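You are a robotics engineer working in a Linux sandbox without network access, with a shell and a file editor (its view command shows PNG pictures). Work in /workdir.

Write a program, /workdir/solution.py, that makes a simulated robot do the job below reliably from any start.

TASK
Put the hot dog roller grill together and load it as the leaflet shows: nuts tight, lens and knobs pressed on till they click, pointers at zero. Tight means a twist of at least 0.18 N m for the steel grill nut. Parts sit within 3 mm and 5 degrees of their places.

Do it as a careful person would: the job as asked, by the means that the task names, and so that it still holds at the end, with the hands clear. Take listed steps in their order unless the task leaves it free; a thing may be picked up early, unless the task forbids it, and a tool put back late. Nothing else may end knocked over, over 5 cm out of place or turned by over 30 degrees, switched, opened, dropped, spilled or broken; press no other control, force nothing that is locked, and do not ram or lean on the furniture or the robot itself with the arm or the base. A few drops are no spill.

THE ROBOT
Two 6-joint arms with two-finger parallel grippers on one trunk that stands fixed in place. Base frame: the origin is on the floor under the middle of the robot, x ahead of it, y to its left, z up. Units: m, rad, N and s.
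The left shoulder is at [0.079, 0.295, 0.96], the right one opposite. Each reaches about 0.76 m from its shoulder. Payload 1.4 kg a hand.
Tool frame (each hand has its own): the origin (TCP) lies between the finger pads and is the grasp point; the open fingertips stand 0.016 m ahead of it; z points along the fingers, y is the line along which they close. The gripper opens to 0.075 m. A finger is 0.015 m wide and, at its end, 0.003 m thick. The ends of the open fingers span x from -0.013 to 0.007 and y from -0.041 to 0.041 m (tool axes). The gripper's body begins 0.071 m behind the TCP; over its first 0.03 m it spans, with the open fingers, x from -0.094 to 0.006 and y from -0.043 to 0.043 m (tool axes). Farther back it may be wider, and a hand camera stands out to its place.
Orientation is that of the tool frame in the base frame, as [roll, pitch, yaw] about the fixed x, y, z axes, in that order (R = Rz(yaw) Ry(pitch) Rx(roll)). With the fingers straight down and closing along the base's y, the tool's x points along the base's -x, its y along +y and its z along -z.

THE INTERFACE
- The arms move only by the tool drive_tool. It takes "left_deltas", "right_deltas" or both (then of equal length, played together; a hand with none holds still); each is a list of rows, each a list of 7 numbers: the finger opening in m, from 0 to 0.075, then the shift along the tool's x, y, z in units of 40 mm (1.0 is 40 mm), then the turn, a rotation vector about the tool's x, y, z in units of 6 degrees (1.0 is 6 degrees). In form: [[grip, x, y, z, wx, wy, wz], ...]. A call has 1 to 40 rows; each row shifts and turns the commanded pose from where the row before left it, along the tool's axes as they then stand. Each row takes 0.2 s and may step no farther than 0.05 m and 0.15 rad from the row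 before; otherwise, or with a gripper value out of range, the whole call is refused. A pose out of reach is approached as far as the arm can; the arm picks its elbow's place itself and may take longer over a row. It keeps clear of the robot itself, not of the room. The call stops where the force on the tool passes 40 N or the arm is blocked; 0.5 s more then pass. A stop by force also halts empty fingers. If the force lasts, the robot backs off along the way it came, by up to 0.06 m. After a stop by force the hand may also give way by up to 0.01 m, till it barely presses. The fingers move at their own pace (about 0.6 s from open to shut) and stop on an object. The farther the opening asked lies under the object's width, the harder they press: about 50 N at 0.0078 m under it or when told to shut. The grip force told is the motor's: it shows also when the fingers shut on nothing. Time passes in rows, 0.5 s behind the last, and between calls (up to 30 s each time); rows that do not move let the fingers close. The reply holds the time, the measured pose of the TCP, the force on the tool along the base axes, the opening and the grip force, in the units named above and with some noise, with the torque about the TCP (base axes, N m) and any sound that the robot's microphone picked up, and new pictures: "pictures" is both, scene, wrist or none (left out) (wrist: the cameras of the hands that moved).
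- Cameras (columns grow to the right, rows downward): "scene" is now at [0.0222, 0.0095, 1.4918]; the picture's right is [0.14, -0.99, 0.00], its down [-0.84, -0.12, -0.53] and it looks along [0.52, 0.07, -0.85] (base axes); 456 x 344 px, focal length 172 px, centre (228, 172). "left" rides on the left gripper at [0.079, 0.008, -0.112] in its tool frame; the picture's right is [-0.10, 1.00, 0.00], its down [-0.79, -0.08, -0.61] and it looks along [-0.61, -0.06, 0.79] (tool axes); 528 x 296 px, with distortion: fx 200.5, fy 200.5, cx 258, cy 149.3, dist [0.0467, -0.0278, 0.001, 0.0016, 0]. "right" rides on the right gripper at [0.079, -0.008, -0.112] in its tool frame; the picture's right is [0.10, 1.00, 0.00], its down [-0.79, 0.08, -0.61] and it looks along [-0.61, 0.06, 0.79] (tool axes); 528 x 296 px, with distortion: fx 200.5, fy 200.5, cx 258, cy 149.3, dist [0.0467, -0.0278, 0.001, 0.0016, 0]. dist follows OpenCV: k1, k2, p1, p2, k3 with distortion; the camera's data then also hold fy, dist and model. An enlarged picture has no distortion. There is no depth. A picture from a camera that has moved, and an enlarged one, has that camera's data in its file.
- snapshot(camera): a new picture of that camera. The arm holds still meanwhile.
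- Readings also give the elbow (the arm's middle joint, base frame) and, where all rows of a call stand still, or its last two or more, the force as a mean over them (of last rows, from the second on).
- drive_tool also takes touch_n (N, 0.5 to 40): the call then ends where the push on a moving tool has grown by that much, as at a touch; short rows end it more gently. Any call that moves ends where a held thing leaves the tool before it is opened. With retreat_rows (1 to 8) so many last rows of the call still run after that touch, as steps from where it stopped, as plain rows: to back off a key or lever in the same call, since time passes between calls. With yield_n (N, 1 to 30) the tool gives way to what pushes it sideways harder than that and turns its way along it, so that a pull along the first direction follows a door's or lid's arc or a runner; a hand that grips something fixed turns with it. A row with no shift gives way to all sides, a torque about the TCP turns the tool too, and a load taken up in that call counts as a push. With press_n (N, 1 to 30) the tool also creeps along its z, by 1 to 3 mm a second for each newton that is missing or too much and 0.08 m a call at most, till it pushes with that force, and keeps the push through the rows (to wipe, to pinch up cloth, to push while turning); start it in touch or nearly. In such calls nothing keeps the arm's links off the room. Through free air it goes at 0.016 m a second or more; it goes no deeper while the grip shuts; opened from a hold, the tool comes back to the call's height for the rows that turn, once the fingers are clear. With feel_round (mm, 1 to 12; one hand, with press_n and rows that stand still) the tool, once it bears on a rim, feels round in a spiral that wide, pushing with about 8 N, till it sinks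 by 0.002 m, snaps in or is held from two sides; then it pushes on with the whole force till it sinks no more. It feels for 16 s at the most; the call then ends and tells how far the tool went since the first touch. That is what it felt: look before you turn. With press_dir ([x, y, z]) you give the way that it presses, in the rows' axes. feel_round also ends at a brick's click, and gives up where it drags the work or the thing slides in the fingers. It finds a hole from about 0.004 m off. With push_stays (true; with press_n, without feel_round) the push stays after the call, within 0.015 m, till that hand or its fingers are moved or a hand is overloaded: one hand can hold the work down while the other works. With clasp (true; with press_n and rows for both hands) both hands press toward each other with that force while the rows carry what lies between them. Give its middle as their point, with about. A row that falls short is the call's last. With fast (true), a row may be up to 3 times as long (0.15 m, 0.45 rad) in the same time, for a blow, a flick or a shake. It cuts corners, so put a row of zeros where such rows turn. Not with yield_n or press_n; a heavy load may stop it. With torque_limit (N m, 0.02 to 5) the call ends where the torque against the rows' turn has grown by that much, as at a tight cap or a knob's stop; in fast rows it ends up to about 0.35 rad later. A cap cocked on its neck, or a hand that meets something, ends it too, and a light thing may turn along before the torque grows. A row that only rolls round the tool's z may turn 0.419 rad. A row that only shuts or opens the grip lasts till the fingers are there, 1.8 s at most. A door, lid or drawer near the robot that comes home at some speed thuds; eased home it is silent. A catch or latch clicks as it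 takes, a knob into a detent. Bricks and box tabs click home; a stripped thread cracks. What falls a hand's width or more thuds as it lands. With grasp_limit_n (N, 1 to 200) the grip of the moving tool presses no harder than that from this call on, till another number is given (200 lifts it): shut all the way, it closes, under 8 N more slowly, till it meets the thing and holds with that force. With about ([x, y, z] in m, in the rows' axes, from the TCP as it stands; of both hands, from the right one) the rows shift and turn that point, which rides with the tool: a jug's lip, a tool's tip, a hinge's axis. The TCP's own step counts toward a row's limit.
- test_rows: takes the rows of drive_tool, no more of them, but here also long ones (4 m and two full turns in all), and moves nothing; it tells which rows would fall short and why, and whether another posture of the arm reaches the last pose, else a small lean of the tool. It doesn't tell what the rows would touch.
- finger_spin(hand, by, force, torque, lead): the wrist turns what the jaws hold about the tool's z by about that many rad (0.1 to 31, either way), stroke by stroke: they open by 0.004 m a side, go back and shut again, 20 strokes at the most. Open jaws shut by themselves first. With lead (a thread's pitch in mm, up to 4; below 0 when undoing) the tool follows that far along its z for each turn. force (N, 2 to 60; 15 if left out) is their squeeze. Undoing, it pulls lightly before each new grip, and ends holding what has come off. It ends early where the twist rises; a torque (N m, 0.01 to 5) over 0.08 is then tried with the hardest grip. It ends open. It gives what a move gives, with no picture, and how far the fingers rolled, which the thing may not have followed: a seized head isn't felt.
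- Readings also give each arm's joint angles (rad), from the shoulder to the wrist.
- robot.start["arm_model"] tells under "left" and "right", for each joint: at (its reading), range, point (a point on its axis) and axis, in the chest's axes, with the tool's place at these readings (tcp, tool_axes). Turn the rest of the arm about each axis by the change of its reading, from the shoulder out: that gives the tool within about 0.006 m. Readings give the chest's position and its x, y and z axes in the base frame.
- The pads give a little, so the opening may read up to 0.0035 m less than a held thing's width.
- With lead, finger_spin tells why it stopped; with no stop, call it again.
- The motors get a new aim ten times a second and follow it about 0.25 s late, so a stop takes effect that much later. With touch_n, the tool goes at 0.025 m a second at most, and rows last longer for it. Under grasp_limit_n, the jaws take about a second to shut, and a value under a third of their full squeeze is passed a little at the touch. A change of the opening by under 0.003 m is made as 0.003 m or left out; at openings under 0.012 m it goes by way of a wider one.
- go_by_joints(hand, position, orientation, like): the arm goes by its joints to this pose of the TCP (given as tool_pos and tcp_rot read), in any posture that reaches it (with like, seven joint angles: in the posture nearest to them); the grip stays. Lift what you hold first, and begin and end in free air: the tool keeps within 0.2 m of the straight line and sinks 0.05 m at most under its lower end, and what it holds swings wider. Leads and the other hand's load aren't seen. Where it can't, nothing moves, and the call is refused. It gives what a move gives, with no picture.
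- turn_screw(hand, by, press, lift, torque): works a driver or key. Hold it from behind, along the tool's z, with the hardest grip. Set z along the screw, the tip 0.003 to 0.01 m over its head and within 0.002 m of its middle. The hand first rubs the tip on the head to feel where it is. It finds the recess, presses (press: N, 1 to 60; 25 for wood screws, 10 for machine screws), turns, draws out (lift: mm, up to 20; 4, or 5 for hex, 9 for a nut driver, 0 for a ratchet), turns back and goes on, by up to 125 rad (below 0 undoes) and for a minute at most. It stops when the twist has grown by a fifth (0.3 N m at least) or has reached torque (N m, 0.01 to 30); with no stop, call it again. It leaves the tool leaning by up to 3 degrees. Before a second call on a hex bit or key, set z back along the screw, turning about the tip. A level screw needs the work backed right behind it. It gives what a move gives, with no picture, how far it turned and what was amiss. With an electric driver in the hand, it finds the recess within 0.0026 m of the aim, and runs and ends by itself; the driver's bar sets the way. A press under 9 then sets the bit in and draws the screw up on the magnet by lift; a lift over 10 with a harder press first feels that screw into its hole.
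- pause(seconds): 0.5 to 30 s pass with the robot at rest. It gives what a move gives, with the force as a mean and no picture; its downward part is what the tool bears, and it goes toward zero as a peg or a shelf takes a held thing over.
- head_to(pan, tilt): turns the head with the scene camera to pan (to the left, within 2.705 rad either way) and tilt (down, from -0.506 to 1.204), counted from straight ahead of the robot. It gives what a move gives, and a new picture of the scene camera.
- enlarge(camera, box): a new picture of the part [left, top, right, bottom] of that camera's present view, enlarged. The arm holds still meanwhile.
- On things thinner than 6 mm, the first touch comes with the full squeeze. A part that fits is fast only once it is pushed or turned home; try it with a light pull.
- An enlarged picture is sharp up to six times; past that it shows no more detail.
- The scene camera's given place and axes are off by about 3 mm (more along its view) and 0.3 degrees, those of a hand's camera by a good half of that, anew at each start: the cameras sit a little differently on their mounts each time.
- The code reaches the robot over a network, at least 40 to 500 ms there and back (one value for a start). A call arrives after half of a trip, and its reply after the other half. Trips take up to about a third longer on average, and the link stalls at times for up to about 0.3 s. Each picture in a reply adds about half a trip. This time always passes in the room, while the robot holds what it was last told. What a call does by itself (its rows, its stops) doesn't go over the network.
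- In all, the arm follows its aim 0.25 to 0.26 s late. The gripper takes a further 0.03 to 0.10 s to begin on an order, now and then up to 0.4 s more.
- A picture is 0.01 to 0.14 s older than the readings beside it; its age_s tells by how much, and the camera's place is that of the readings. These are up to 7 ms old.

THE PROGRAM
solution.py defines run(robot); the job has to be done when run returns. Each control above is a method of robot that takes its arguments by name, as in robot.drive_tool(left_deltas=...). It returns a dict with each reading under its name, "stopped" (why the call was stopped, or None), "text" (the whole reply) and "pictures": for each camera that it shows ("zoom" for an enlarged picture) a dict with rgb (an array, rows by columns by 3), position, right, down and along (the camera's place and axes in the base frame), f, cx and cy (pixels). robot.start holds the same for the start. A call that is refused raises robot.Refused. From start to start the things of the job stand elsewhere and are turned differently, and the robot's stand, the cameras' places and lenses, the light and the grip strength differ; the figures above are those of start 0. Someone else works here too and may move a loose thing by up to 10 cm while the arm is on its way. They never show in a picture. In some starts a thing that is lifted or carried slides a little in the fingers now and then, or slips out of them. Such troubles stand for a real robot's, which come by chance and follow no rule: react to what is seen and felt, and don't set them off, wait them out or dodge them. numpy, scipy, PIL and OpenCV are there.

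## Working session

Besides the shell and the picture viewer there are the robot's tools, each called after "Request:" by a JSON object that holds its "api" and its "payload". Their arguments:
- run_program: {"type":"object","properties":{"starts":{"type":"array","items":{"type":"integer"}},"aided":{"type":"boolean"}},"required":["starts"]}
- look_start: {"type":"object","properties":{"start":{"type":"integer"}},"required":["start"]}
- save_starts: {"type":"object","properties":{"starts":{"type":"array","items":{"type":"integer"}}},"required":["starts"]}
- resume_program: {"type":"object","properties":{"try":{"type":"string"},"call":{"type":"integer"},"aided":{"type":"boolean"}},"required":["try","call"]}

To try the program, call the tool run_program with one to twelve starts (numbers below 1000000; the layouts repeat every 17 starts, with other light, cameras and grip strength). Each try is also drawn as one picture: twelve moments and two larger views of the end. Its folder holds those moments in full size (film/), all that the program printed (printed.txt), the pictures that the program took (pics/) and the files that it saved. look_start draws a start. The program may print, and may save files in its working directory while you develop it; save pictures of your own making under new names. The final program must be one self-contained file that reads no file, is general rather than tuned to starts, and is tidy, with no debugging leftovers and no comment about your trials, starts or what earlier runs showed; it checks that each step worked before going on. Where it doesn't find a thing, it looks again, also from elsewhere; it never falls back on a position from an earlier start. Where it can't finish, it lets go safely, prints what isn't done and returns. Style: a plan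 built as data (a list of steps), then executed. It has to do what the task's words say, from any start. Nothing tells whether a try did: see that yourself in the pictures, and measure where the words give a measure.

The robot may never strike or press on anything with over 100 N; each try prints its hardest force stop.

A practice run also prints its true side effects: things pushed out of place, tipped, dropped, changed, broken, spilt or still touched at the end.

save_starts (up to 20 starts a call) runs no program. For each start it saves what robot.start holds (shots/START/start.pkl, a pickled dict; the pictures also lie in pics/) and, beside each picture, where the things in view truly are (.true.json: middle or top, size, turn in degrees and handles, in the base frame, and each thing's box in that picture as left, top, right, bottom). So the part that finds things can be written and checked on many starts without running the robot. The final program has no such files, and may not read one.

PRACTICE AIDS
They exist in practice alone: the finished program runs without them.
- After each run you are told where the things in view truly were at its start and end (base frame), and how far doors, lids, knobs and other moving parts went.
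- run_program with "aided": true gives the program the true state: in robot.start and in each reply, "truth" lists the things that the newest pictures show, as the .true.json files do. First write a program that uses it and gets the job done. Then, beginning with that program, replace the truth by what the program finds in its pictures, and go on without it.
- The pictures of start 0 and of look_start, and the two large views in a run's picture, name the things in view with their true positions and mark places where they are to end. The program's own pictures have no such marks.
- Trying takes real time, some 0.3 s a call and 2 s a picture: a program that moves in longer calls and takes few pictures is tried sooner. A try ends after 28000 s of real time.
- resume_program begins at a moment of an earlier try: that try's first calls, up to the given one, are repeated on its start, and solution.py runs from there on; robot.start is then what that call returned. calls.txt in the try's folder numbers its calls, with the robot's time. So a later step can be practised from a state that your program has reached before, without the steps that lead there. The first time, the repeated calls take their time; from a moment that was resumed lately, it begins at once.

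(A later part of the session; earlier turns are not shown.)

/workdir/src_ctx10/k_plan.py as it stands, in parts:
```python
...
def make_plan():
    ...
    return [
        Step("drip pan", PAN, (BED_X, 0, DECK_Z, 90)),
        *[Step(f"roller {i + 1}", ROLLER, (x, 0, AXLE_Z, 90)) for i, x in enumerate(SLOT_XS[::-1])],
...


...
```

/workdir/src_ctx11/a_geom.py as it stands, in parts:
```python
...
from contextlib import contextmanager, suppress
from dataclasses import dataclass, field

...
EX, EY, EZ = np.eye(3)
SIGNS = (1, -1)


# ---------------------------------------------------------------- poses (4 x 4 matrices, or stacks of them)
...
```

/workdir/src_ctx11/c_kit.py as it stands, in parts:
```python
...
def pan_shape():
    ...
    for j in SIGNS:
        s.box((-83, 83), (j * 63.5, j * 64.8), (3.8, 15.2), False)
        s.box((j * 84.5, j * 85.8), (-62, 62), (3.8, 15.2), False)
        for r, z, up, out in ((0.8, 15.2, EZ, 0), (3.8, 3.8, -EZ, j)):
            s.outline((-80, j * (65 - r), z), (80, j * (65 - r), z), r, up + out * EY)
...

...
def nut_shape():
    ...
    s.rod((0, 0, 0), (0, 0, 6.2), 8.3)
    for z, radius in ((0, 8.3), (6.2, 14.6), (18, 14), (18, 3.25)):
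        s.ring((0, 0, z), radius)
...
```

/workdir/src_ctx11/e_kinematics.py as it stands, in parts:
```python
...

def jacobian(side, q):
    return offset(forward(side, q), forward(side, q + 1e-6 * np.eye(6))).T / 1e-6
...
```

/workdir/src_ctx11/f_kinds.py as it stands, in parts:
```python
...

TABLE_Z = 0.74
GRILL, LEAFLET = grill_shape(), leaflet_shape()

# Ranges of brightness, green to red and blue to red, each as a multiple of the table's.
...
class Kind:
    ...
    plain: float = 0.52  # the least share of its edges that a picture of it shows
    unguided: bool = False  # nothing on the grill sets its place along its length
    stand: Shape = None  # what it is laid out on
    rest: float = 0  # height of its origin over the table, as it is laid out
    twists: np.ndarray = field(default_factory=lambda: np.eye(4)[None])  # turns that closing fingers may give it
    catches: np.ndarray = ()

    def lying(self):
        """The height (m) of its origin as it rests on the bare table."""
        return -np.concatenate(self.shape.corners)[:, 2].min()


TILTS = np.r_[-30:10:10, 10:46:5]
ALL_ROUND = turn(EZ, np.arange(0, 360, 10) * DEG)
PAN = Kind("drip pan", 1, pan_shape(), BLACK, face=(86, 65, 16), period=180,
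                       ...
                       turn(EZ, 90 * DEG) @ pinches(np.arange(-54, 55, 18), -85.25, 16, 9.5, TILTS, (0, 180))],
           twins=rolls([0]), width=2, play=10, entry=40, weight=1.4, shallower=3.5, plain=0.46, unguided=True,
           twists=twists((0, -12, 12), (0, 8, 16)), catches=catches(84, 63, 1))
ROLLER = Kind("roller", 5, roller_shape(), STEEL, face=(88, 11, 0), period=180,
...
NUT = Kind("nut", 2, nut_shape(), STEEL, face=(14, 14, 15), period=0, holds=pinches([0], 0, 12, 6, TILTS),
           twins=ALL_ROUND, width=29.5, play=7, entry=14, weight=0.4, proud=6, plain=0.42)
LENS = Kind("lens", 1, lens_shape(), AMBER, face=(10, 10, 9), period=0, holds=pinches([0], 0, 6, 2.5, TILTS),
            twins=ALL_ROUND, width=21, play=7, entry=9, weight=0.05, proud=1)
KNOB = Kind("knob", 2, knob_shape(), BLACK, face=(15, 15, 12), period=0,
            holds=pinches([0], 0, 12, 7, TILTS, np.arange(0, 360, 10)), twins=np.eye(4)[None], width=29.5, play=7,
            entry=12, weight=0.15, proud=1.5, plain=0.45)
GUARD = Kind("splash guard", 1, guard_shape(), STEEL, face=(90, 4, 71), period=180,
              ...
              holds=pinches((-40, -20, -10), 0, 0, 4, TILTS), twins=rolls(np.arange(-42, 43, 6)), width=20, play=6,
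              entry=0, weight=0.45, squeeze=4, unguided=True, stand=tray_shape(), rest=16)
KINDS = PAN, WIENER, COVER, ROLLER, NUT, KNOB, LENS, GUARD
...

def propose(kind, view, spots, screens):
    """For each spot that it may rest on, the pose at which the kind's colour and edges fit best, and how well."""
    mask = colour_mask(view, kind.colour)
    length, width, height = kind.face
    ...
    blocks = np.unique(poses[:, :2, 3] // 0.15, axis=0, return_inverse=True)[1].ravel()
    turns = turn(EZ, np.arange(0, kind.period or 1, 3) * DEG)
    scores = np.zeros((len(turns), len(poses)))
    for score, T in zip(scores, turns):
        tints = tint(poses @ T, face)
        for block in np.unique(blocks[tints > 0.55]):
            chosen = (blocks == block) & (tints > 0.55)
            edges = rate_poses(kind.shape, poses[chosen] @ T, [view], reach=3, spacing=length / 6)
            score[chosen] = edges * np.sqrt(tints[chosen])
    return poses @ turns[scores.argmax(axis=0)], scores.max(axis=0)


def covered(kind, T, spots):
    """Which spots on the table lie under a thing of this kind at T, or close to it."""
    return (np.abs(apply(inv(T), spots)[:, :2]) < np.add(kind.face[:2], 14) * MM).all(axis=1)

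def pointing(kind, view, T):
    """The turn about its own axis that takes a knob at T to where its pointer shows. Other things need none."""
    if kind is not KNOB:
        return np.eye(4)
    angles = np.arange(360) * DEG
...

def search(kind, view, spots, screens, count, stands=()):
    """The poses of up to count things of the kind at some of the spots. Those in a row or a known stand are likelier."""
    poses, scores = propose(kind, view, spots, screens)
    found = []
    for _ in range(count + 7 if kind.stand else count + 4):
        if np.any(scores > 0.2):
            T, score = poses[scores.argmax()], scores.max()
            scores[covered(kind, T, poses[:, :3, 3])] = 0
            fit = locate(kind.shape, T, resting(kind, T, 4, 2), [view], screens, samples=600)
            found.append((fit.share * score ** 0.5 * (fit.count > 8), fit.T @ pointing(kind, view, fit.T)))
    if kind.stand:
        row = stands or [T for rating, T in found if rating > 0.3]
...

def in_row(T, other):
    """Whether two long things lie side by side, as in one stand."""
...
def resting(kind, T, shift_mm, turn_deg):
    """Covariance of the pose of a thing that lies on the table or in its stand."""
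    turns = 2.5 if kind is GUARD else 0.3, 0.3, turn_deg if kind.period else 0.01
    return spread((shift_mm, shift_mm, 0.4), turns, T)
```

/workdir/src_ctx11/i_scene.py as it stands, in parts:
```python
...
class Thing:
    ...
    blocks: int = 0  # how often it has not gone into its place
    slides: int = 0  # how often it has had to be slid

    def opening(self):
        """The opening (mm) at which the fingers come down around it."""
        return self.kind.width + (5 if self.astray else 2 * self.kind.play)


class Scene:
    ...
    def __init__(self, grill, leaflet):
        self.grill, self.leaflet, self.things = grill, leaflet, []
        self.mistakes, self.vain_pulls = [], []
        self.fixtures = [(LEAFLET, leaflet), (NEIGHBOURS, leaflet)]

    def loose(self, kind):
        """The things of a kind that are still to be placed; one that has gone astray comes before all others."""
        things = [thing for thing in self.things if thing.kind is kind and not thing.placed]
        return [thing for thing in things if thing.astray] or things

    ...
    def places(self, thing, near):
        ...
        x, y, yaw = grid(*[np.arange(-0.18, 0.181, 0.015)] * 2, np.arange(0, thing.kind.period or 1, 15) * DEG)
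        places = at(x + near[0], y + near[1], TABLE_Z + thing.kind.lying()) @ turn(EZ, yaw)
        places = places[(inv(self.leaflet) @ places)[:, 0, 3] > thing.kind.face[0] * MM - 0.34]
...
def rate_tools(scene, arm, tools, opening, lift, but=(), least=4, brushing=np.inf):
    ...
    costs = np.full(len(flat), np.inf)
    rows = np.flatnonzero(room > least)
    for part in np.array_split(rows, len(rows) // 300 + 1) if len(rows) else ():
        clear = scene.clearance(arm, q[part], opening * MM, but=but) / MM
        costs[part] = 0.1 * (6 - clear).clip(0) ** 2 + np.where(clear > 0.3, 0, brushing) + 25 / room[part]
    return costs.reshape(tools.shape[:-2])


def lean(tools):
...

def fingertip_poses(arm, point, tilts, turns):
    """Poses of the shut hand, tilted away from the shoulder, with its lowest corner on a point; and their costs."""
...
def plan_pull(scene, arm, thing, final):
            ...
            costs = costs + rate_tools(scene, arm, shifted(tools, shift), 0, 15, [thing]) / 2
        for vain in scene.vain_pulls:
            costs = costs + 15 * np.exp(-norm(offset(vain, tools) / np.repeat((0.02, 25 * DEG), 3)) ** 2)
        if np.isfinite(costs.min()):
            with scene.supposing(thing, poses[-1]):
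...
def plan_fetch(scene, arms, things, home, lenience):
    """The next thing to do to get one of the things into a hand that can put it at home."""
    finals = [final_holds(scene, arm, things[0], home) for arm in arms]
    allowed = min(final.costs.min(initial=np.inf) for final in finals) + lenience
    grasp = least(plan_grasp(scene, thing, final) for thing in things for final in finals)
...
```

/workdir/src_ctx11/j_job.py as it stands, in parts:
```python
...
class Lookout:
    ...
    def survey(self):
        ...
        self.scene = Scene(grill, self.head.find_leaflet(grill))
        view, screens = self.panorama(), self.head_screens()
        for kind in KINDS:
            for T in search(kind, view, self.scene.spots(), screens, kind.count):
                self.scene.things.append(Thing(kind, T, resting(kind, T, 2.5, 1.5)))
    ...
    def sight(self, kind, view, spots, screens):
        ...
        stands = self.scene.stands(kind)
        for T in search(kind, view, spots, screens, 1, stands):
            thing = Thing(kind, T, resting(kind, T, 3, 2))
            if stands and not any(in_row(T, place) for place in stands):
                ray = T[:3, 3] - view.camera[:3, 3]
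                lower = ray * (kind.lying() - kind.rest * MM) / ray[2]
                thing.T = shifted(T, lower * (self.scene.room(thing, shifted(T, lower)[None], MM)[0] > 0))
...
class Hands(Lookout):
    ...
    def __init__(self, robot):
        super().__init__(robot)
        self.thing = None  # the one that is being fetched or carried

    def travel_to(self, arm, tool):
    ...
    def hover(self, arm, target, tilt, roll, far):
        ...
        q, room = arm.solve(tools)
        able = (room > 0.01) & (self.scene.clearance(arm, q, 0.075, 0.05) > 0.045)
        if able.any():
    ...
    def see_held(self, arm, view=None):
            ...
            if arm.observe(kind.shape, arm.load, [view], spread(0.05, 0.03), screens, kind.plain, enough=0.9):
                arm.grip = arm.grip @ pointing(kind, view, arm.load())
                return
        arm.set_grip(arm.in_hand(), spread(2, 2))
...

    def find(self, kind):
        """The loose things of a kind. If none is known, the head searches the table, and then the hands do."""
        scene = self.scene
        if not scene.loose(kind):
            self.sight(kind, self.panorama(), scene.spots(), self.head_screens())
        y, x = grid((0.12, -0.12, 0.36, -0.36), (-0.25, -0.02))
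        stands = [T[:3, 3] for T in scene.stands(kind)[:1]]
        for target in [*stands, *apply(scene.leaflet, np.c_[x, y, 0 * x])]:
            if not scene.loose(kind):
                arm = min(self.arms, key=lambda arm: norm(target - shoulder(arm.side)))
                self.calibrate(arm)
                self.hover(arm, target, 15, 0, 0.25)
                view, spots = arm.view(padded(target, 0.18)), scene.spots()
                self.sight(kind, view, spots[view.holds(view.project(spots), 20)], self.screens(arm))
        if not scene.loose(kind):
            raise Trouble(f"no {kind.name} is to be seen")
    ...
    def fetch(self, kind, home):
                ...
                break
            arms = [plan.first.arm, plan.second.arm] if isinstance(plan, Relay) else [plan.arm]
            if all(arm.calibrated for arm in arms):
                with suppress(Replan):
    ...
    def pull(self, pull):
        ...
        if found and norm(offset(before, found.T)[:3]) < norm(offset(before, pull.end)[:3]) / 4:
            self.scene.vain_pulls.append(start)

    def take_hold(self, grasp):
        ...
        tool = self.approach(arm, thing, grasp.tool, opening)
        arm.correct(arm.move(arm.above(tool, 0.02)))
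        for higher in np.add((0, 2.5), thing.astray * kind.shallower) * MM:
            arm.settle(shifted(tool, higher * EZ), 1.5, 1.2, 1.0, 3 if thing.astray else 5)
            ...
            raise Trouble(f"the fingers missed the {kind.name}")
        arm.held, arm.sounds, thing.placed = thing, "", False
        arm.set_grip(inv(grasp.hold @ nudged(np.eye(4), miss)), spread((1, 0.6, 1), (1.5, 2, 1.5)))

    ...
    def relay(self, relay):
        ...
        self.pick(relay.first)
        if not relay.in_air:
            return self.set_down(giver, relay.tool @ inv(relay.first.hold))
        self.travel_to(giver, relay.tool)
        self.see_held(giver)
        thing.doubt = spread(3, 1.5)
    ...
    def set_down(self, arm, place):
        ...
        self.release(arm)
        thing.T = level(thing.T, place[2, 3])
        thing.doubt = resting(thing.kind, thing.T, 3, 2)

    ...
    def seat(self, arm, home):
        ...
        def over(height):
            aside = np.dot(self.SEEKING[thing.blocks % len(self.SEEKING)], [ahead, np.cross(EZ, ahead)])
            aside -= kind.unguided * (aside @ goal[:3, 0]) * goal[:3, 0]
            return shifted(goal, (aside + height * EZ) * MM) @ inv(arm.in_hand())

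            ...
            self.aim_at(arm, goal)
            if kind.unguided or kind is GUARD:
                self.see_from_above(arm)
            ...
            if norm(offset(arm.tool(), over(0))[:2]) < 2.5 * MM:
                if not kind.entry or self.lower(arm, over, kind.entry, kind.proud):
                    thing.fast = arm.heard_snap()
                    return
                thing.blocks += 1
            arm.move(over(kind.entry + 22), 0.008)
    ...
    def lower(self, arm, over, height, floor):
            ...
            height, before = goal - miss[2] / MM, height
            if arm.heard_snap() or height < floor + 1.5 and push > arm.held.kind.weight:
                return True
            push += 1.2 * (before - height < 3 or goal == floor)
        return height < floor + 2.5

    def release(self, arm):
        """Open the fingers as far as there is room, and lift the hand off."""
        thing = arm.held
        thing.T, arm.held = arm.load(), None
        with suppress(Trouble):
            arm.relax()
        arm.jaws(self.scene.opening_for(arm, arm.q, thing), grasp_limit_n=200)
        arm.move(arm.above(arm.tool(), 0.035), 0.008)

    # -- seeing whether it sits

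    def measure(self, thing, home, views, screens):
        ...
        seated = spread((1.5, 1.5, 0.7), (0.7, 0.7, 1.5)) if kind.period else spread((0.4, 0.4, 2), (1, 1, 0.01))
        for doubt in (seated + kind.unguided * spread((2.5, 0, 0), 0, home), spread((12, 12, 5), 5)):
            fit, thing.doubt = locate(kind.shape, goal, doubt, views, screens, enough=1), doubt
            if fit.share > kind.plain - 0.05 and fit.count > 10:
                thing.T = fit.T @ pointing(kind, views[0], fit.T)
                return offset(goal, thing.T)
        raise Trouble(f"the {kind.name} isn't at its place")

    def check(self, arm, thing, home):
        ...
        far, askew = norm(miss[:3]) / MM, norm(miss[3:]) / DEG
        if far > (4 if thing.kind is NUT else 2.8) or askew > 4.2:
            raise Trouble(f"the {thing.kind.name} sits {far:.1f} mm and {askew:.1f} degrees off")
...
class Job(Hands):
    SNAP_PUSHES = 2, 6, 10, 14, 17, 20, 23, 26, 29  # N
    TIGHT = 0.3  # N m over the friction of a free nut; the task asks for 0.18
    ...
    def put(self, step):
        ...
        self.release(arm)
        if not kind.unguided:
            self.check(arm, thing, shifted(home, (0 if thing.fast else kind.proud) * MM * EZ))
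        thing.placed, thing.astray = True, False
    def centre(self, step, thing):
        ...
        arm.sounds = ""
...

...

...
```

```bash
cd /workdir && cat > t1.py <<'E'
import sys; sys.path.insert(0,'/tmp'); from ed import sub
# --- pan
sub('c_kit.py','''        s.box((-83, 83), (j * 63.5, j * 64.8), (3.8, 15.2), False)
        s.box((j * 84.5, j * 85.8), (-62, 62), (3.8, 15.2), False)
        for r, z, up, out in ((0.8, 15.2, EZ, 0), (3.8, 3.8, -EZ, j)):''','''        s.box((-83, 83), (j * 63.5, j * 64.6), (3.8, 14.9), False)
        s.box((j * 84.5, j * 85.6), (-62, 62), (3.8, 14.9), False)
        for r, z, up, out in ((1.1, 14.9, EZ, 0), (3.8, 3.8, -EZ, j)):''')
sub('f_kinds.py','''    unguided: bool = False  # nothing on the grill sets its place along its length
''','''    slack: float = 0  # how far it can slide either way along its length, between the grill's walls
    leeway: float = 2.8  # how far off its place it may seem to be, once it is put there
''')
sub('f_kinds.py','shallower=3.5, plain=0.46, unguided=True,\n','shallower=3.5, plain=0.46, slack=4,\n           leeway=5, ')
sub('f_kinds.py','leeway=5,            twists','leeway=5, twists')
sub('f_kinds.py','squeeze=4, unguided=True, stand','squeeze=4, stand')
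sub('f_kinds.py','weight=0.4, proud=6, plain=0.42)','weight=0.4, proud=6, plain=0.42, leeway=4)')
sub('k_plan.py','DECK_Z, 90), "centre"),','DECK_Z, 90)),')
sub('j_job.py','''            aside -= kind.unguided * (aside @ goal[:3, 0]) * goal[:3, 0]
''','''            aside -= (kind is WIENER) * (aside @ goal[:3, 0]) * goal[:3, 0]
''')
sub('j_job.py','if kind.unguided or kind is GUARD:','if kind in (PAN, GUARD, WIENER):')
sub('j_job.py','''                if not kind.entry or self.lower(arm, over, kind.entry, kind.proud):
                    thing.fast = arm.heard_snap()
                    return
''','''                down = not kind.entry or self.lower(arm, over, kind.entry, kind.proud)
                if down and (not kind.slack or self.feel_middle(arm, goal[:3, 0], kind.slack)):
                    thing.fast = arm.heard_snap()
                    return
''')
sub('j_job.py','''            if arm.heard_snap() or height < floor + 1.5 and push > arm.held.kind.weight:
                return True
            push += 1.2 * (before - height < 3 or goal == floor)
        return height < floor + 2.5
''','''            if arm.heard_snap() or height < floor + 1.5 and push > arm.held.kind.weight:
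                break
            push += 1.2 * (before - height < 3 or goal == floor)
            arm.correct(miss * (1, 1, 0, 0, 0, 0), 0 if push else 0.5)
        return arm.heard_snap() or height < floor + 2.5 and norm(miss[:2]) < 4.5 * MM

    def feel_middle(self, arm, way, slack):
        """Slide the load to the wall at each end, and then to the middle. False if the walls aren't felt."""
        start, stops = shifted(arm.tool(), MM * EZ), []
        for side in SIGNS:
            miss = arm.move(shifted(start, side * (slack + 7) * MM * way), 0.003, push=1.5 * side * way)
            stops.append(side * (slack + 7) - miss[:3] @ way / MM)
        felt = abs(stops[0] - stops[1] - 2 * slack) < 3.5
        arm.settle(shifted(start, felt * np.mean(stops) * MM * way), 0.7, 2, 2, 5)
        return felt
''')
sub('j_job.py','''        for doubt in (seated + kind.unguided * spread((2.5, 0, 0), 0, home), spread((12, 12, 5), 5)):
            fit, thing.doubt = locate(kind.shape, goal, doubt, views, screens, enough=1), doubt
            if fit.share > kind.plain - 0.05 and fit.count > 10:
                thing.T = fit.T @ pointing(kind, views[0], fit.T)
                return offset(goal, thing.T)
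        raise Trouble(f"the {kind.name} isn't at its place")
''','''        doubts = seated + (kind is WIENER) * spread((2.5, 0, 0), 0, home), spread((12, 12, 5), 5)
        fits = [locate(kind.shape, goal, doubt, views, screens, enough=1) for doubt in doubts]
        shares = [fit.share * (fit.count > 10) for fit in fits]
        loose = int(shares[0] < kind.plain - 0.05 or shares[1] > shares[0] + 0.12)
        fit, thing.doubt = fits[loose], doubts[loose]
        if shares[loose] < kind.plain - 0.05:
            raise Trouble(f"the {kind.name} isn't at its place")
        thing.T = fit.T @ pointing(kind, views[0], fit.T)
        return offset(goal, thing.T)
''')
sub('j_job.py','if far > (4 if thing.kind is NUT else 2.8) or','if far > thing.kind.leeway or')
sub('j_job.py','''        if not kind.unguided:
            self.check''','''        if kind is not WIENER:
            self.check''')
sub('j_job.py','slide = miss[:3] * (1, 1, 0) if kind is PAN else miss[:3] @ home[:3, 0] * home[:3, 0]','slide = miss[:3] @ home[:3, 0] * home[:3, 0]')
# --- own body, vain poses
sub('e_kinematics.py','''def jacobian(side, q):''','''def off_body(side, q):
    """Whether the hand and its camera keep far enough in front of the robot's own body."""
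    points = apply(forward(side, q), [(0.079, 0, -0.112), (0, 0, 0)])
    return (points[..., 0] > np.interp(points[..., 2], (0.86, 0.89), (0.195, 0.155))).all(axis=-1)


def jacobian(side, q):''')
sub('i_scene.py','''    rows = np.flatnonzero(room > least)
''','''    rows = np.flatnonzero(room > least)
    rows = rows[off_body(arm.side, q[rows])]
''')
sub('i_scene.py','''+ 25 / room[part]
''','''+ 25 / room[part]
        for vain in scene.vain:
            costs[part] += 7 * np.exp(-norm(offset(vain, flat[part]) / np.repeat((0.02, 25 * DEG), 3)) ** 2)
''')
sub('i_scene.py','''        for vain in scene.vain_pulls:
            costs = costs + 15 * np.exp(-norm(offset(vain, tools) / np.repeat((0.02, 25 * DEG), 3)) ** 2)
''','')
sub('i_scene.py','''        self.mistakes, self.vain_pulls = [], []
''','''        self.mistakes, self.vain = [], []  # where things were wrongly seen; poses at which a hand has failed
''')
sub('j_job.py','self.scene.vain_pulls.append(start)','self.scene.vain += [start] * 4')
sub('j_job.py','able = (room > 0.01) & (','able = (room > 0.01) & off_body(arm.side, q) & (')
sub('j_job.py','''        arm.correct(arm.move(arm.above(tool, 0.02)))
''','''        self.scene.vain.append(tool)
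        arm.correct(arm.move(arm.above(tool, 0.02)))
''')
sub('j_job.py','''        arm.held, arm.sounds, thing.placed = thing, "", False
''','''        self.scene.vain.pop()
        arm.held, arm.sounds, thing.placed = thing, "", False
''')
sub('j_job.py','''        self.thing = None
        for done''','''        self.thing, self.scene.vain = None, []
        for done''')
# --- press
sub('j_job.py','''        arm.sounds = ""
        for push in self.SNAP_PUSHES:
            miss = arm.move(tool, 0.005, push=-push * EZ)
            if arm.heard_snap() or norm(miss[:2]) > 0.008:
                break
        arm.move(tool, 0.012)
        arm.move(arm.above(tool, 0.035))
        if not arm.heard_snap():
''','''        arm.sounds = ""
        for _ in range(4):
            miss = arm.move(tool, 0.005, push=-3 * EZ)
            if norm(miss[:2]) < 2 * MM:
                break
            arm.correct(miss * SIDEWAYS, 1)
            arm.move(arm.above(tool, 0.008))
        for push in self.SNAP_PUSHES:
            miss = arm.move(tool, 0.005, push=-push * EZ)
            if arm.heard_snap() or norm(miss[:2]) > 0.008:
                break
            arm.correct(miss * SIDEWAYS, 0.5)
        arm.move(tool, 0.012)
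        arm.move(arm.above(tool, 0.035))
        if not arm.heard_snap():
            self.scene.vain.append(tool)
''')
sub('j_job.py','SNAP_PUSHES = 2, 6, 10,','SNAP_PUSHES = 7, 11,')
sub('j_job.py','miss * (1, 1, 0, 0, 0, 0)','miss * SIDEWAYS')
sub('a_geom.py','SIGNS = (1, -1)\n','SIGNS = (1, -1)\nSIDEWAYS = np.array([1, 1, 0, 0, 0, 0])  # the level shifts of a nudge\n')
E
python3 t1.py && sh mklib.sh && grep -n "unguided" lib.py; sed -n '/def take_hold/,/def pick/p' src/j_job.py
```

```text
    def take_hold(self, grasp):
        """Shut the fingers on a thing where it lies."""
        arm, thing, kind = grasp.arm, grasp.thing, grasp.thing.kind
        opening = self.scene.opening_for(arm, arm.solve(grasp.tool)[0], thing) if thing.astray else thing.opening() * MM
        tool = self.approach(arm, thing, grasp.tool, opening)
        self.scene.vain.append(tool)
        arm.correct(arm.move(arm.above(tool, 0.02)))
        for higher in np.add((0, 2.5), thing.astray * kind.shallower) * MM:
            arm.settle(shifted(tool, higher * EZ), 1.5, 1.2, 1.0, 3 if thing.astray else 5)
            miss = offset(np.eye(4), inv(tool) @ arm.tool()) * (1, 0, 1, 0, 1, 0)
            if norm(miss[:3]) > 0.006 + higher:
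                raise Trouble(f"the fingers don't get down to the {kind.name}")
            arm.jaws(0, grasp_limit_n=kind.squeeze)
            if arm.width < (kind.width + 3) * MM:
                break
            arm.jaws(opening)
        if not arm.grips(kind):
            thing.misses += 2
            raise Trouble(f"the fingers missed the {kind.name}")
        self.scene.vain.pop()
        arm.held, arm.sounds, thing.placed = thing, "", False
        arm.set_grip(inv(grasp.hold @ nudged(np.eye(4), miss)), spread((1, 0.6, 1), (1.5, 2, 1.5)))

    def pick(self, grasp, giver=None):
```

```bash
cd /workdir && cat > t1.py <<'E'
import sys; sys.path.insert(0,'/tmp'); from ed import sub
# --- kinds
sub('f_kinds.py','''    catches: np.ndarray = ()

    def lying(self):
        """The height (m) of its origin as it rests on the bare table."""
        return -np.concatenate(self.shape.corners)[:, 2].min()
''','''    catches: np.ndarray = ()
    falls: tuple = ()  # the angles by which a small round part may come to lie tipped over
    waist: float = 0  # the height at which the fingers then take it

    def lie(self, angle=0):
        """Its pose as it rests on level ground at the origin, tipped by the angle."""
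        T = turn(EY, angle * DEG) @ at(z=-self.waist * MM)
        return pose(T[:3, :3], (T[0, 3], 0, T[2, 3] - apply(T, np.concatenate(self.shape.corners))[:, 2].min()))
''')
sub('f_kinds.py','plain=0.42, leeway=4)','plain=0.42, leeway=4,\n           falls=(45, 90, 180), waist=12)')
sub('f_kinds.py','weight=0.05, proud=1)','weight=0.05, proud=1, falls=(90, 180), waist=7)')
sub('f_kinds.py','proud=1.5, plain=0.45)','proud=1.5, plain=0.45, falls=(90, 180), waist=11)')
sub('f_kinds.py','''def propose(kind, view, spots, screens):
    """For each spot that it may rest on, the pose at which the kind's colour and edges fit best, and how well."""
''','''def propose(kind, view, spots, screens, tipped):
    """For each spot that it may rest on, the pose at which the kind's colour and edges fit best, and how well."""
''')
sub('f_kinds.py','''    turns = turn(EZ, np.arange(0, kind.period or 1, 3) * DEG)
    scores = np.zeros((len(turns), len(poses)))
    for score, T in zip(scores, turns):
        tints = tint(poses @ T, face)
        for block in np.unique(blocks[tints > 0.55]):
            chosen = (blocks == block) & (tints > 0.55)
            edges = rate_poses(kind.shape, poses[chosen] @ T, [view], reach=3, spacing=length / 6)
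            score[chosen] = edges * np.sqrt(tints[chosen])
    return poses @ turns[scores.argmax(axis=0)], scores.max(axis=0)
''','''    turns = turn(EZ, (np.arange(0, 360, 12) if tipped % 180 else np.arange(0, kind.period or 1, 3)) * DEG)
    lie, scores = kind.lie(tipped) if tipped else np.eye(4), np.zeros((len(turns), len(poses)))
    for score, T in zip(scores, turns):
        tints = tint(poses @ T, face)
        for block in np.unique(blocks[tints > 0.55]):
            chosen = (blocks == block) & (tints > 0.55)
            edges = rate_poses(kind.shape, poses[chosen] @ T @ lie, [view], reach=3, spacing=length / 6)
            score[chosen] = edges * np.sqrt(tints[chosen])
    return poses @ turns[scores.argmax(axis=0)] @ lie, scores.max(axis=0)
''')
sub('f_kinds.py','np.abs(apply(inv(T), spots)[:, :2])','np.abs(apply(inv(level(T, 0)), spots)[:, :2])')
sub('f_kinds.py','''    if kind is not KNOB:
        return np.eye(4)''','''    if kind is not KNOB or T[2, 2] < UPRIGHT:
        return np.eye(4)''')
sub('f_kinds.py','TABLE_Z = 0.74\n','TABLE_Z = 0.74\nUPRIGHT = np.cos(30 * DEG)\n')
sub('f_kinds.py','''def search(kind, view, spots, screens, count, stands=()):
    """The poses of up to count things of the kind at some of the spots. Those in a row or a known stand are likelier."""
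    poses, scores = propose(kind, view, spots, screens)
    found = []
    for _ in range(count + 7 if kind.stand else count + 4):
        if np.any(scores > 0.2):
            T, score = poses[scores.argmax()], scores.max()
            scores[covered(kind, T, poses[:, :3, 3])] = 0
            fit = locate(kind.shape, T, resting(kind, T, 4, 2), [view], screens, samples=600)
            found.append((fit.share * score ** 0.5 * (fit.count > 8), fit.T @ pointing(kind, view, fit.T)))
    if kind.stand:''','''def candidates(kind, view, spots, screens, count, tipped):
    """Ratings and poses for the best few things of the kind, tipped by an angle, that the view seems to show."""
    poses, scores = propose(kind, view, spots, screens, tipped)
    for _ in range(count):
        if np.any(scores > 0.2):
            T, score = poses[scores.argmax()], scores.max()
            scores[covered(kind, T, poses[:, :3, 3])] = 0
            fit = locate(kind.shape, T, resting(kind, T, 4, 2), [view], screens, samples=600)
            yield fit.share * score ** 0.5 * (fit.count > 8), fit.T @ pointing(kind, view, fit.T)


def search(kind, view, spots, screens, count, stands=(), falls=()):
    """The poses of up to count things of the kind at some of the spots. Those in a row or a known stand are likelier."""
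    found = [one for tipped in (0, *falls)
             for one in candidates(kind, view, spots, screens, count + (7 if kind.stand else 4), tipped)]
    if kind.stand:''')
sub('f_kinds.py','''    turns = 2.5 if kind is GUARD''','''    if kind.falls and abs(T[2, 2]) < UPRIGHT:
        return spread((shift_mm, shift_mm, 0.4), (2, 2, 4 * turn_deg))
    turns = 2.5 if kind is GUARD''')
sub('c_kit.py','((0, 8.3), (6.2, 14.6), (18, 14), (18, 3.25))','((0, 3.25), (0, 8.3), (6.2, 14.6), (18, 14), (18, 3.25))')
# --- scene
sub('i_scene.py','''    slides: int = 0  # how often it has had to be slid
''','''    slides: int = 0  # how often it has had to be slid
    unsure: bool = False  # it may have fallen over, and no hand has had a close look yet

    def fallen(self):
        return bool(self.kind.falls) and self.T[2, 2] < UPRIGHT
''')
sub('i_scene.py','TABLE_Z + thing.kind.lying())','TABLE_Z + thing.kind.lie()[2, 3])')
sub('i_scene.py','''def fingertip_poses(''','''def rate_upright_tools(scene, arm, thing, poses, holds):
    """For each hold, the best pose of the tool, from above, on a thing at any of the poses; and its cost."""
    tools = poses[:, None] @ holds
    costs, fair = np.full(tools.shape[:2], np.inf), (lean(tools) < 5) & (tools[..., 2, 2] < -0.55)
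    costs[fair] = rate_tools(scene, arm, tools[fair], thing.opening(), 20, [thing])
    return cheapest(tools, costs + (lean(tools) / 4) ** 2 + (1 + tools[..., 2, 2]) ** 2 * 10)


def turnings(scene, arm, thing, lies):
    """For each lie, the best way to take a fallen thing and to set it down so nearby, or None."""
    angle, depth = grid(np.arange(-180, 180, 5), (0, 3, 6))
    holds = at(z=thing.kind.waist * MM) @ turn(EY, angle * DEG) @ FINGERS_DOWN @ at(z=(depth - TIP_Z) * MM)
    picks, costs = rate_upright_tools(scene, arm, thing, thing.T @ ALL_ROUND, holds)
    able = np.isfinite(costs)
    holds, picks, costs = holds[able], picks[able], (costs + (6 - depth) / 3)[able]
    places = scene.places(thing, thing.T[:, 3])
    places = places[np.argsort(norm(places[:, :2, 3] - thing.T[:2, 3]))[:90:15]]
    for lie in lies if len(holds) and len(places) else ():
        poses = (places[:, None] @ at(z=MM) @ lie).reshape(-1, 4, 4)
        drops, more = rate_upright_tools(scene, arm, thing, np.r_[poses, poses @ turn(EZ, np.pi)], holds)
        i = (costs + more).argmin()
        yield least([Relay(Grasp(arm, thing, holds[i], picks[i], 0), drops[i], None, False, costs[i] + more[i])])


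def plan_righting(scene, arms, thing):
    """The best way to stand a fallen thing up, or else to lay it on its side so that it can be stood up next."""
    def stand_up():
        lies = [ALL_ROUND[::2] @ thing.kind.lie(askew) for askew in (0, 10, 20)]
        relays = [replace(relay, cost=relay.cost + 3 * i) for arm in arms
                  for i, relay in enumerate(turnings(scene, arm, thing, lies)) if relay]
        return least(relays)

    def on_side():
        lies = ALL_ROUND[::3, None] @ [thing.kind.lie(angle) for angle in (90, 100)]
        relays = [relay for arm in arms for relay in turnings(scene, arm, thing, lies) if relay]
        for relay in sorted(relays, key=lambda relay: relay.cost):
            with scene.supposing(thing, relay.tool @ inv(relay.first.hold)):
                if stand_up():
                    return relay
        return None

    return stand_up() or on_side()


def fingertip_poses(''')
sub('i_scene.py','''    finals = [final_holds(scene, arm, things[0], home) for arm in arms]
''','''    if things[0].fallen():
        return plan_righting(scene, arms, things[0])
    finals = [final_holds(scene, arm, things[0], home) for arm in arms]
''')
sub('i_scene.py','''        """The things of a kind that are still to be placed; one that has gone astray comes before all others."""''','''        """The things of a kind that are still to be placed; one that is astray or fallen comes before all others."""''')
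sub('i_scene.py','return [thing for thing in things if thing.astray] or things','return [thing for thing in things if thing.astray] or [thing for thing in things if thing.fallen()] or things')
sub('a_geom.py','import dataclass, field','import dataclass, field, replace')
# --- job
sub('j_job.py','''        for T in search(kind, view, spots, screens, 1, stands):
            thing = Thing(kind, T, resting(kind, T, 3, 2))
''','''        for T in search(kind, view, spots, screens, 1, stands, kind.falls):
            thing = Thing(kind, T, resting(kind, T, 3, 2), unsure=bool(kind.falls))
''')
sub('j_job.py','(kind.lying() - kind.rest * MM)','(kind.lie()[2, 3] - kind.rest * MM)')
sub('j_job.py','''                arm.grip = arm.grip @ pointing(kind, view, arm.load())
''','''                arm.grip = arm.grip if arm.held.fallen() else arm.grip @ pointing(kind, view, arm.load())
''')
sub('j_job.py','''            if not scene.loose(kind):
                arm = min(self.arms, key=lambda arm: norm(target - shoulder(arm.side)))
                self.calibrate(arm)
                self.hover(arm, target, 15, 0, 0.25)
                view, spots = arm.view(padded(target, 0.18)), scene.spots()
                self.sight(kind, view, spots[view.holds(view.project(spots), 20)], self.screens(arm))
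        if not scene.loose(kind):
''','''            if not scene.loose(kind):
                self.look_around(kind, target, 0.25, 0.18)
        for thing in scene.loose(kind):
            if thing.unsure:
                scene.things.remove(thing)
                found = self.look_around(kind, level(thing.T, TABLE_Z + 0.01)[:3, 3], 0.05, 0.04)
                if found:
                    found.unsure, found.misses = False, thing.misses
                else:
                    scene.mistakes.append(thing.T)
        if not scene.loose(kind):
''')
sub('j_job.py','''    def find(self, kind):''','''    def look_around(self, kind, target, far, radius):
        """Look with a hand, from so far, for a thing of the kind near a target. Returns it, or None."""
        arm = min(self.arms, key=lambda arm: norm(target - shoulder(arm.side)))
        self.calibrate(arm)
        self.hover(arm, target, 15, 0, far)
        view, spots = arm.view(padded(target, radius)), self.scene.spots()
        spots = spots[view.holds(view.project(spots), 20) & (norm(spots - target) < 1.5 * radius)]
        return self.sight(kind, view, spots, self.screens(arm))

    def find(self, kind):''')
sub('j_job.py','''            arms = [plan.first.arm, plan.second.arm] if isinstance(plan, Relay) else [plan.arm]
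''','''            arms = [part.arm for part in (plan.first, plan.second) if part] if isinstance(plan, Relay) else [plan.arm]
''')
sub('j_job.py','''        if not relay.in_air:
            return self.set_down(giver, relay.tool @ inv(relay.first.hold))
''','''        if not relay.in_air:
            self.set_down(giver, relay.tool @ inv(relay.first.hold))
            return None if relay.second else self.find_again(thing)
''')
sub('j_job.py','''        thing.T = level(thing.T, place[2, 3])
''','''        thing.T = shifted(place, (thing.T - place)[:3, 3] * (1, 1, 0))
''')
E
python3 t1.py && sh mklib.sh && cat > /tmp/t.py <<'E'
import sys,time; sys.path.insert(0,'/workdir')
from chk import *
d='/workdir/runs/024_start52'
def scene_of(st):
    sc=Scene(st['grill'],st['leaflet']); sc.fixtures+=[(K[n].stand,T) for n,T in st['fixtures']]; sc.things=[Thing(K[n],*r) for n,*r in st['things']]; return sc
for n in (539,542,555):
    v,a,st=pic(d,n); sc=scene_of(st); sp=sc.spots(); sp=sp[v.holds(v.project(sp),10)]
    scr=[(s,T,.5*MM) for s,T in sc.solids()]
    for tip in (0,45,90,180):
        t=time.time(); c=sorted(candidates(NUT,v,sp,scr,5,tip),key=lambda c:-c[0])[:2]
        print(n,tip,[(round(r,2),rel(st['grill'],T@at(z=.012))[:3].round(0),round(np.arctan2(T[1,2],T[0,2])/DEG)) for r,T in c],round(time.time()-t,1))
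E
python3 /tmp/t.py
```

```text
539 0 [(np.float64(0.27), array([-176., -141.,   12.]), -132), (np.float64(0.05), array([-155., -276.,   12.]), -64)] 0.6
539 45 [(np.float64(0.2), array([ -17., -222.,   14.]), -2), (np.float64(0.2), array([-175., -137.,   14.]), -157)] 0.8
539 90 [(np.float64(0.24), array([-175., -141.,   14.]), 169), (np.float64(0.1), array([ -54., -220.,   14.]), 95)] 0.8
539 180 [(np.float64(0.21), array([-170., -140.,    6.]), 138)] 0.2
542 0 [(np.float64(0.24), array([-176., -142.,   12.]), 104)] 0.4
542 45 [(np.float64(0.26), array([-174., -139.,   14.]), -166), (np.float64(0.12), array([ -15., -275.,   14.]), -3)] 0.7
542 90 [(np.float64(0.21), array([-175., -139.,   14.]), -111), (np.float64(0.15), array([ -23., -273.,   14.]), 167)] 0.7
542 180 [(np.float64(0.21), array([-170., -142.,    6.]), -100)] 0.2
555 0 [(np.float64(0.3), array([-182.,  -58.,   12.]), -106), (np.float64(0.13), array([-172., -142.,   12.]), -91)] 0.8
555 45 [(np.float64(0.59), array([-101.,  176.,   14.]), 84), (np.float64(0.19), array([ -18., -218.,   14.]), 2)] 1.1
555 90 [(np.float64(0.28), array([-172., -142.,   14.]), -117), (np.float64(0.26), array([-131., -213.,   14.]), -89)] 1.1
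555 180 [(np.float64(0.19), array([-178.,  -53.,    6.]), -14), (np.float64(0.15), array([-170., -141.,    6.]), -128)] 0.5
```

```bash
cd /workdir && cat > /tmp/t2.py <<'E'
import sys,time; sys.path.insert(0,'/workdir')
from chk import *
d='/workdir/runs/024_start52'
ims=[]
for n in (539,542,555):
    v,a,st=pic(d,n); p=apply(st['grill'],(-.174,-.141,.014)); c=v.project(p).astype(int)
    ims.append(cv2.resize(v.rgb[max(c[1]-30,0):c[1]+30,c[0]-30:c[0]+30,::-1],None,fx=6,fy=6,interpolation=cv2.INTER_CUBIC))
ims.append(v.rgb[:,:,::-1])
sheet(ims,3)
E
python3 /tmp/t2.py
```

```text
(720, 1584, 3)
```

View /workdir/v/a.png

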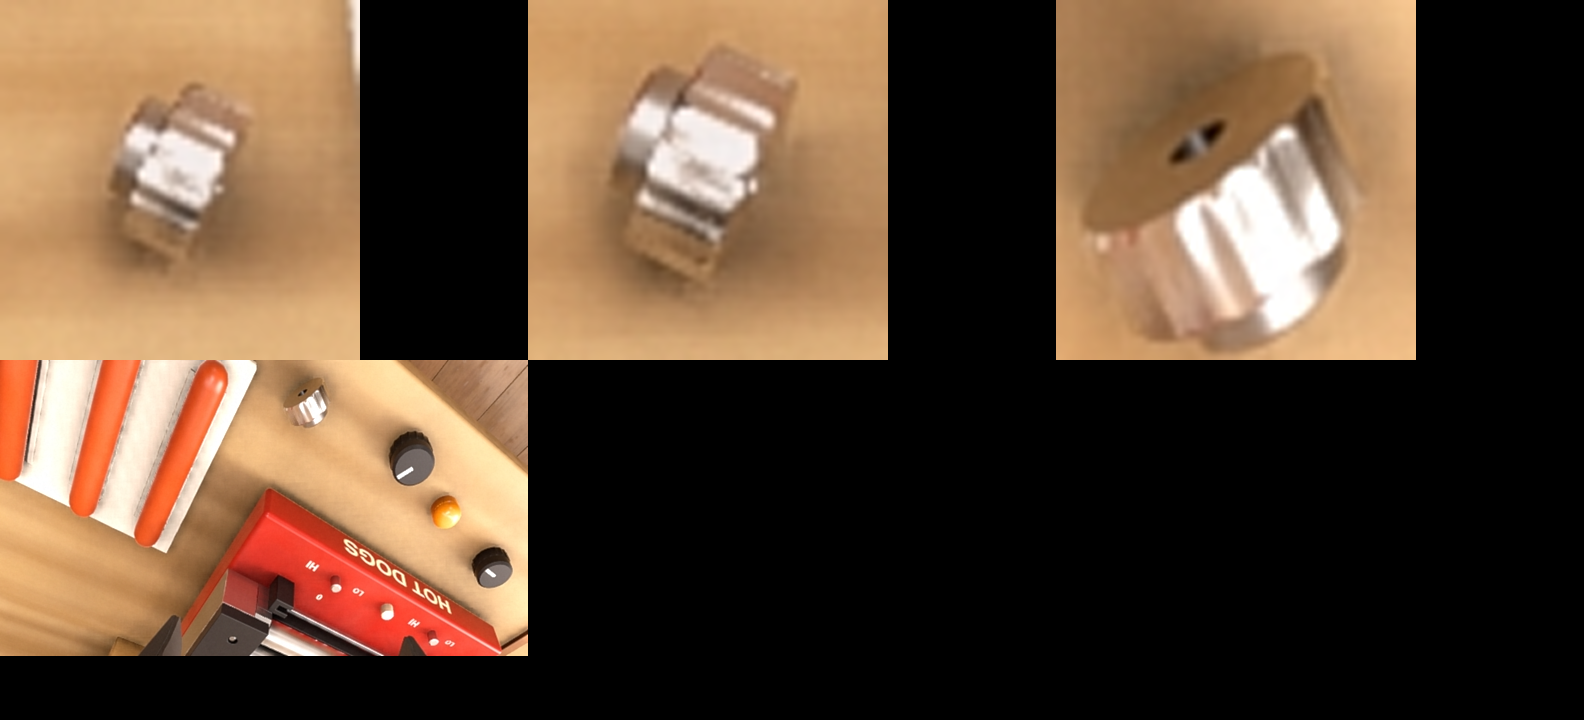

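```bash
cd /workdir && cat > t1.py <<'E'
import sys; sys.path.insert(0,'/tmp'); from ed import sub
old=open('src_ctx11/f_kinds.py').read(); new=open('src/f_kinds.py').read()
def part(s,a,b): return s[s.index(a):s.index(b)]
new=new.replace(part(new,'def propose','def covered'),part(old,'def propose','def covered'))
new=new.replace(part(new,'def candidates','def in_row'),part(old,'def search','def in_row'))
new=new.replace('def in_row(','''def novelties(view, before, spots, screens):
    """The few spots at which a small thing seems to lie in a view, where an earlier view shows none."""
    now, then = (np.log(cv2.GaussianBlur(v.rgb.astype(np.float32), (0, 0), 1) + 20) for v in (view, before))
    change = now - then - np.median(now - then, axis=(0, 1))
    odd = norm(now - np.log(cv2.medianBlur(view.rgb, 61) + 20.0))
    mask = cv2.GaussianBlur((np.minimum(norm(change), odd) / 0.4).clip(0, 1).astype(np.float32), (0, 0), 6)
    middles = spots + 0.012 * EZ
    scores = view.sample(mask, view.project(middles[::3]))[:, 0] if False else view.sample(mask, view.project(middles[::3]))
    middles, found = middles[::3], []
    scores = scores * ~view.hidden(middles, screens)
    while scores.max() > 0.3 and len(found) < 8:
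        found.append((scores.max(), middles[scores.argmax()] - 0.012 * EZ))
        scores[norm(middles - middles[scores.argmax()]) < 0.03] = 0
    return found


def in_row(''').replace("view.sample(mask, view.project(middles[::3]))[:, 0] if False else view.sample(mask, view.project(middles[::3]))","mask[tuple(view.project(middles[::3]).clip(0, view.size - 1).astype(int).T[::-1])]")
open('src/f_kinds.py','w').write(new)
sub('j_job.py','1, stands, kind.falls):','1, stands):')
sub('j_job.py','''        view, screens = self.panorama(), self.head_screens()
''','''        view, screens = self.panorama(), self.head_screens()
        self.first_view = view
''')
E
python3 t1.py && cat > exp/e16.py <<'E'
def run(robot):
    robot=Rec(robot); job=begin(robot); job.survey(); sc=job.scene
    say([sum(t.kind is k for t in sc.things) for k in KINDS]); plan={s.kind:s for s in make_plan()}
    rng=np.random.default_rng(int(abs(robot.start['left_tool_pos'][0])*1e5)); drops=[]
    for kind in (NUT,KNOB,LENS,NUT,KNOB):
        try:
            arm=job.fetch(kind,job.home(plan[kind])); thing=arm.held
            P=sc.places(thing,arm.load()[:,3]); P=P[sc.room(thing,P,0.03)>0.025]; P=P[(inv(sc.leaflet)@P)[:,0,3]>-0.29]
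            P=P[[all(norm(p[:2,3]-d[:2])>0.07 for d in drops) for p in P]]; P=P[np.argsort(norm(P[:,:2,3]-arm.load()[:2,3]))]
            t0=np.arccos(-arm.tool()[2,2])/DEG
            for p in P:
                toward=np.arctan2(*(p[:3,3]-shoulder(arm.side))[1::-1]); 
                tool=shifted(p,0.07*EZ)@turn(EZ,toward+rng.choice([-70,70])*DEG)@FINGERS_DOWN@turn(EY,-rng.choice([-50,-45,-30,50])*DEG)
                q,room=arm.solve(tool)
                if room>0.02 and sc.clearance(arm,q[None],0.05,0.03)[0]>0.015: break
            else: say('no place'); job.lay_aside(arm); continue
            job.travel_to(arm,tool); say('drop',kind.name,F(arm.load()[:3,3]*1e3),f'tipped {np.arccos(arm.load()[2,2])/DEG:.0f}'); drops.append(arm.load()[:3,3])
            arm.held=None; sc.things.remove(thing); arm.jaws(0.06); arm.move(arm.above(arm.tool(),0.04))
        except (Trouble,robot.Refused) as e: say('trouble',kind.name,e); job.thing and job.recover(False)
    for a in job.arms: job.travel(a,PARKED)
    v=job.panorama(); cv2.imwrite('pano0.png',job.first_view.rgb[:,:,::-1]); cv2.imwrite('pano1.png',v.rgb[:,:,::-1]); checkpoint(job,'pano')
    scr=job.head_screens()+[(t.kind.shape,t.T,0.004) for t in sc.things]
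    nov=novelties(v,job.first_view,sc.spots(),scr); out=[]
    for s,p in nov:
        say('novel',f'{s:.2f}',F(p*1e3))
        if min(norm(p[:2]-d[:2]) for d in drops)>0.15: continue
        arm=min(job.arms,key=lambda a:norm(p-shoulder(a.side))); job.calibrate(arm); vs=[]
        for stance in ((15,0,0.05),(20,60,0.05),(20,-60,0.05)):
            job.hover(arm,p+0.01*EZ,*stance); w=arm.view(padded(p+0.01*EZ,0.04)); vs.append((dict(rgb=w.rgb,f=w.f,cx=w.centre[0]+.5,cy=w.centre[1]+.5),w.camera,arm.tool(),arm.width))
        out.append((s,p,vs))
    pickle.dump(dict(out=out,drops=drops,pano=[(dict(rgb=w.rgb,f=w.f,cx=w.centre[0]+.5,cy=w.centre[1]+.5),w.camera) for w in (job.first_view,v)]),open('falls.pkl','wb'))
    for kind in (GUARD,COVER):
        try:
            arm=job.fetch(kind,job.home(plan[kind])); thing=arm.held; h=arm.tool()
            arm.move(shifted(h,0.045*EZ+0.03*unit((sc.grill[:3,3]-h[:3,3])*(1,1,0)))); arm.held=None; sc.things.remove(thing); arm.jaws(0.06); job.travel(arm,PARKED); hsnap(job,kind.name[-5:],padded(thing.T[:3,3],0.16))
        except (Trouble,robot.Refused) as e: say('trouble',kind.name,e)
    for a in job.arms: job.travel(a,PARKED)
E
sh mk.sh e13 && timeout 500 python3 mock2.py 0 "drip,lens" 2>&1 | tail -5; sh mk.sh e16; cat mock2.py | head -40
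```

```text
#434 drip pan: the drip pan doesn't go into its place
#514 drip pan: the drip pan doesn't go into its place
#575 drip pan: the drip pan doesn't go into its place
#593 GAVE UP drip pan it went wrong too often
#635 END t 799 cpu 27
"""dry run of solution.py with its tracing wrappers"""
import re,sys
src=open('/workdir/mock.py').read()
src=src.replace("open('/workdir/lib.py')","open('/workdir/solution.py')").split("Job.overview=lambda")[0]
src=src.replace("s.job=None; s.worst","s.job=None; s.worst")
exec(src)
START,SEED=int(sys.argv[1]),0; RNG=np.random.default_rng(0)
def head_to(s,**k): return dict(s.start)
Robot.head_to=head_to
Job.survey=survey; Job.find_again=find_again; Arm.give=lambda s,q,w=None:np.zeros(6); Job.wring=lambda *a:True
S._locate=lambda shape,T,*a,**k:Fit(T,np.eye(6)*1e-8,0.8,100)
robot=Robot(START); _b=S.begin
def begin(r): robot.job=_b(r); return robot.job
S.begin=begin
_mp=S.make_plan; S.make_plan=lambda:[s for s in _mp() if any(w in s.name for w in sys.argv[2].split(','))]
S.run(robot); os.system('grep -c . trace.txt; grep "!!" trace.txt | head; ls | wc -l')
```

```bash
cd /workdir && sed -i 's/Job.wring=lambda \*a:True/Job.wring=lambda *a:True; _fm=Job.feel_middle; Job.feel_middle=lambda *a:_fm(*a) or True/' mock2.py && grep -n "def survey" -A16 mock.py | cut -c1-200; grep -n "first_view" lib.py; python3 -m pyflakes solution.py 2>/dev/null | head
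```

```text
37:def survey(self):
38-    for arm in self.arms: arm.swing([PARKED],0.035)
39-    self.scene=scene_of(START,SEED)
40-def observe(self,shape,place,views,*a,**k): return Fit(place(self.x),np.eye(6)*1e-8,0.8,100)
41-def find_again(self,t):
42-    for _ in range(20):
43-        T=nudged(t.T,np.r_[RNG.normal(size=2)*0.005,0,0,0,RNG.normal()*6*DEG])
44-        if self.scene.room(t,T[None],0.005)[0]>0: t.T=T; break
45-    return t
46-S.pointing=lambda *a:np.eye(4)
47-Job.overview=lambda s:None; Job.wring=lambda *a:True; Job.survey=survey; Arm.observe=observe; Job.find_again=find_again; Arm.give=lambda s,q,w=None:np.zeros(6); S.locate=lambda shape,T,*a,**k:Fit(T
48-LINE=[]
49-def tr(name,f):
50-    g=getattr(Job,name)
51-    def h(self,p,*a): LINE.append(f(self,p)); return g(self,p,*a)
52-    setattr(Job,name,h)
53-def show(job,T): L=inv(job.scene.grill)@T; return f'({L[0,3]*1e3:.0f},{L[1,3]*1e3:.0f},{heading(L)/DEG%180:.0f})'
1723:        self.first_view = view
```

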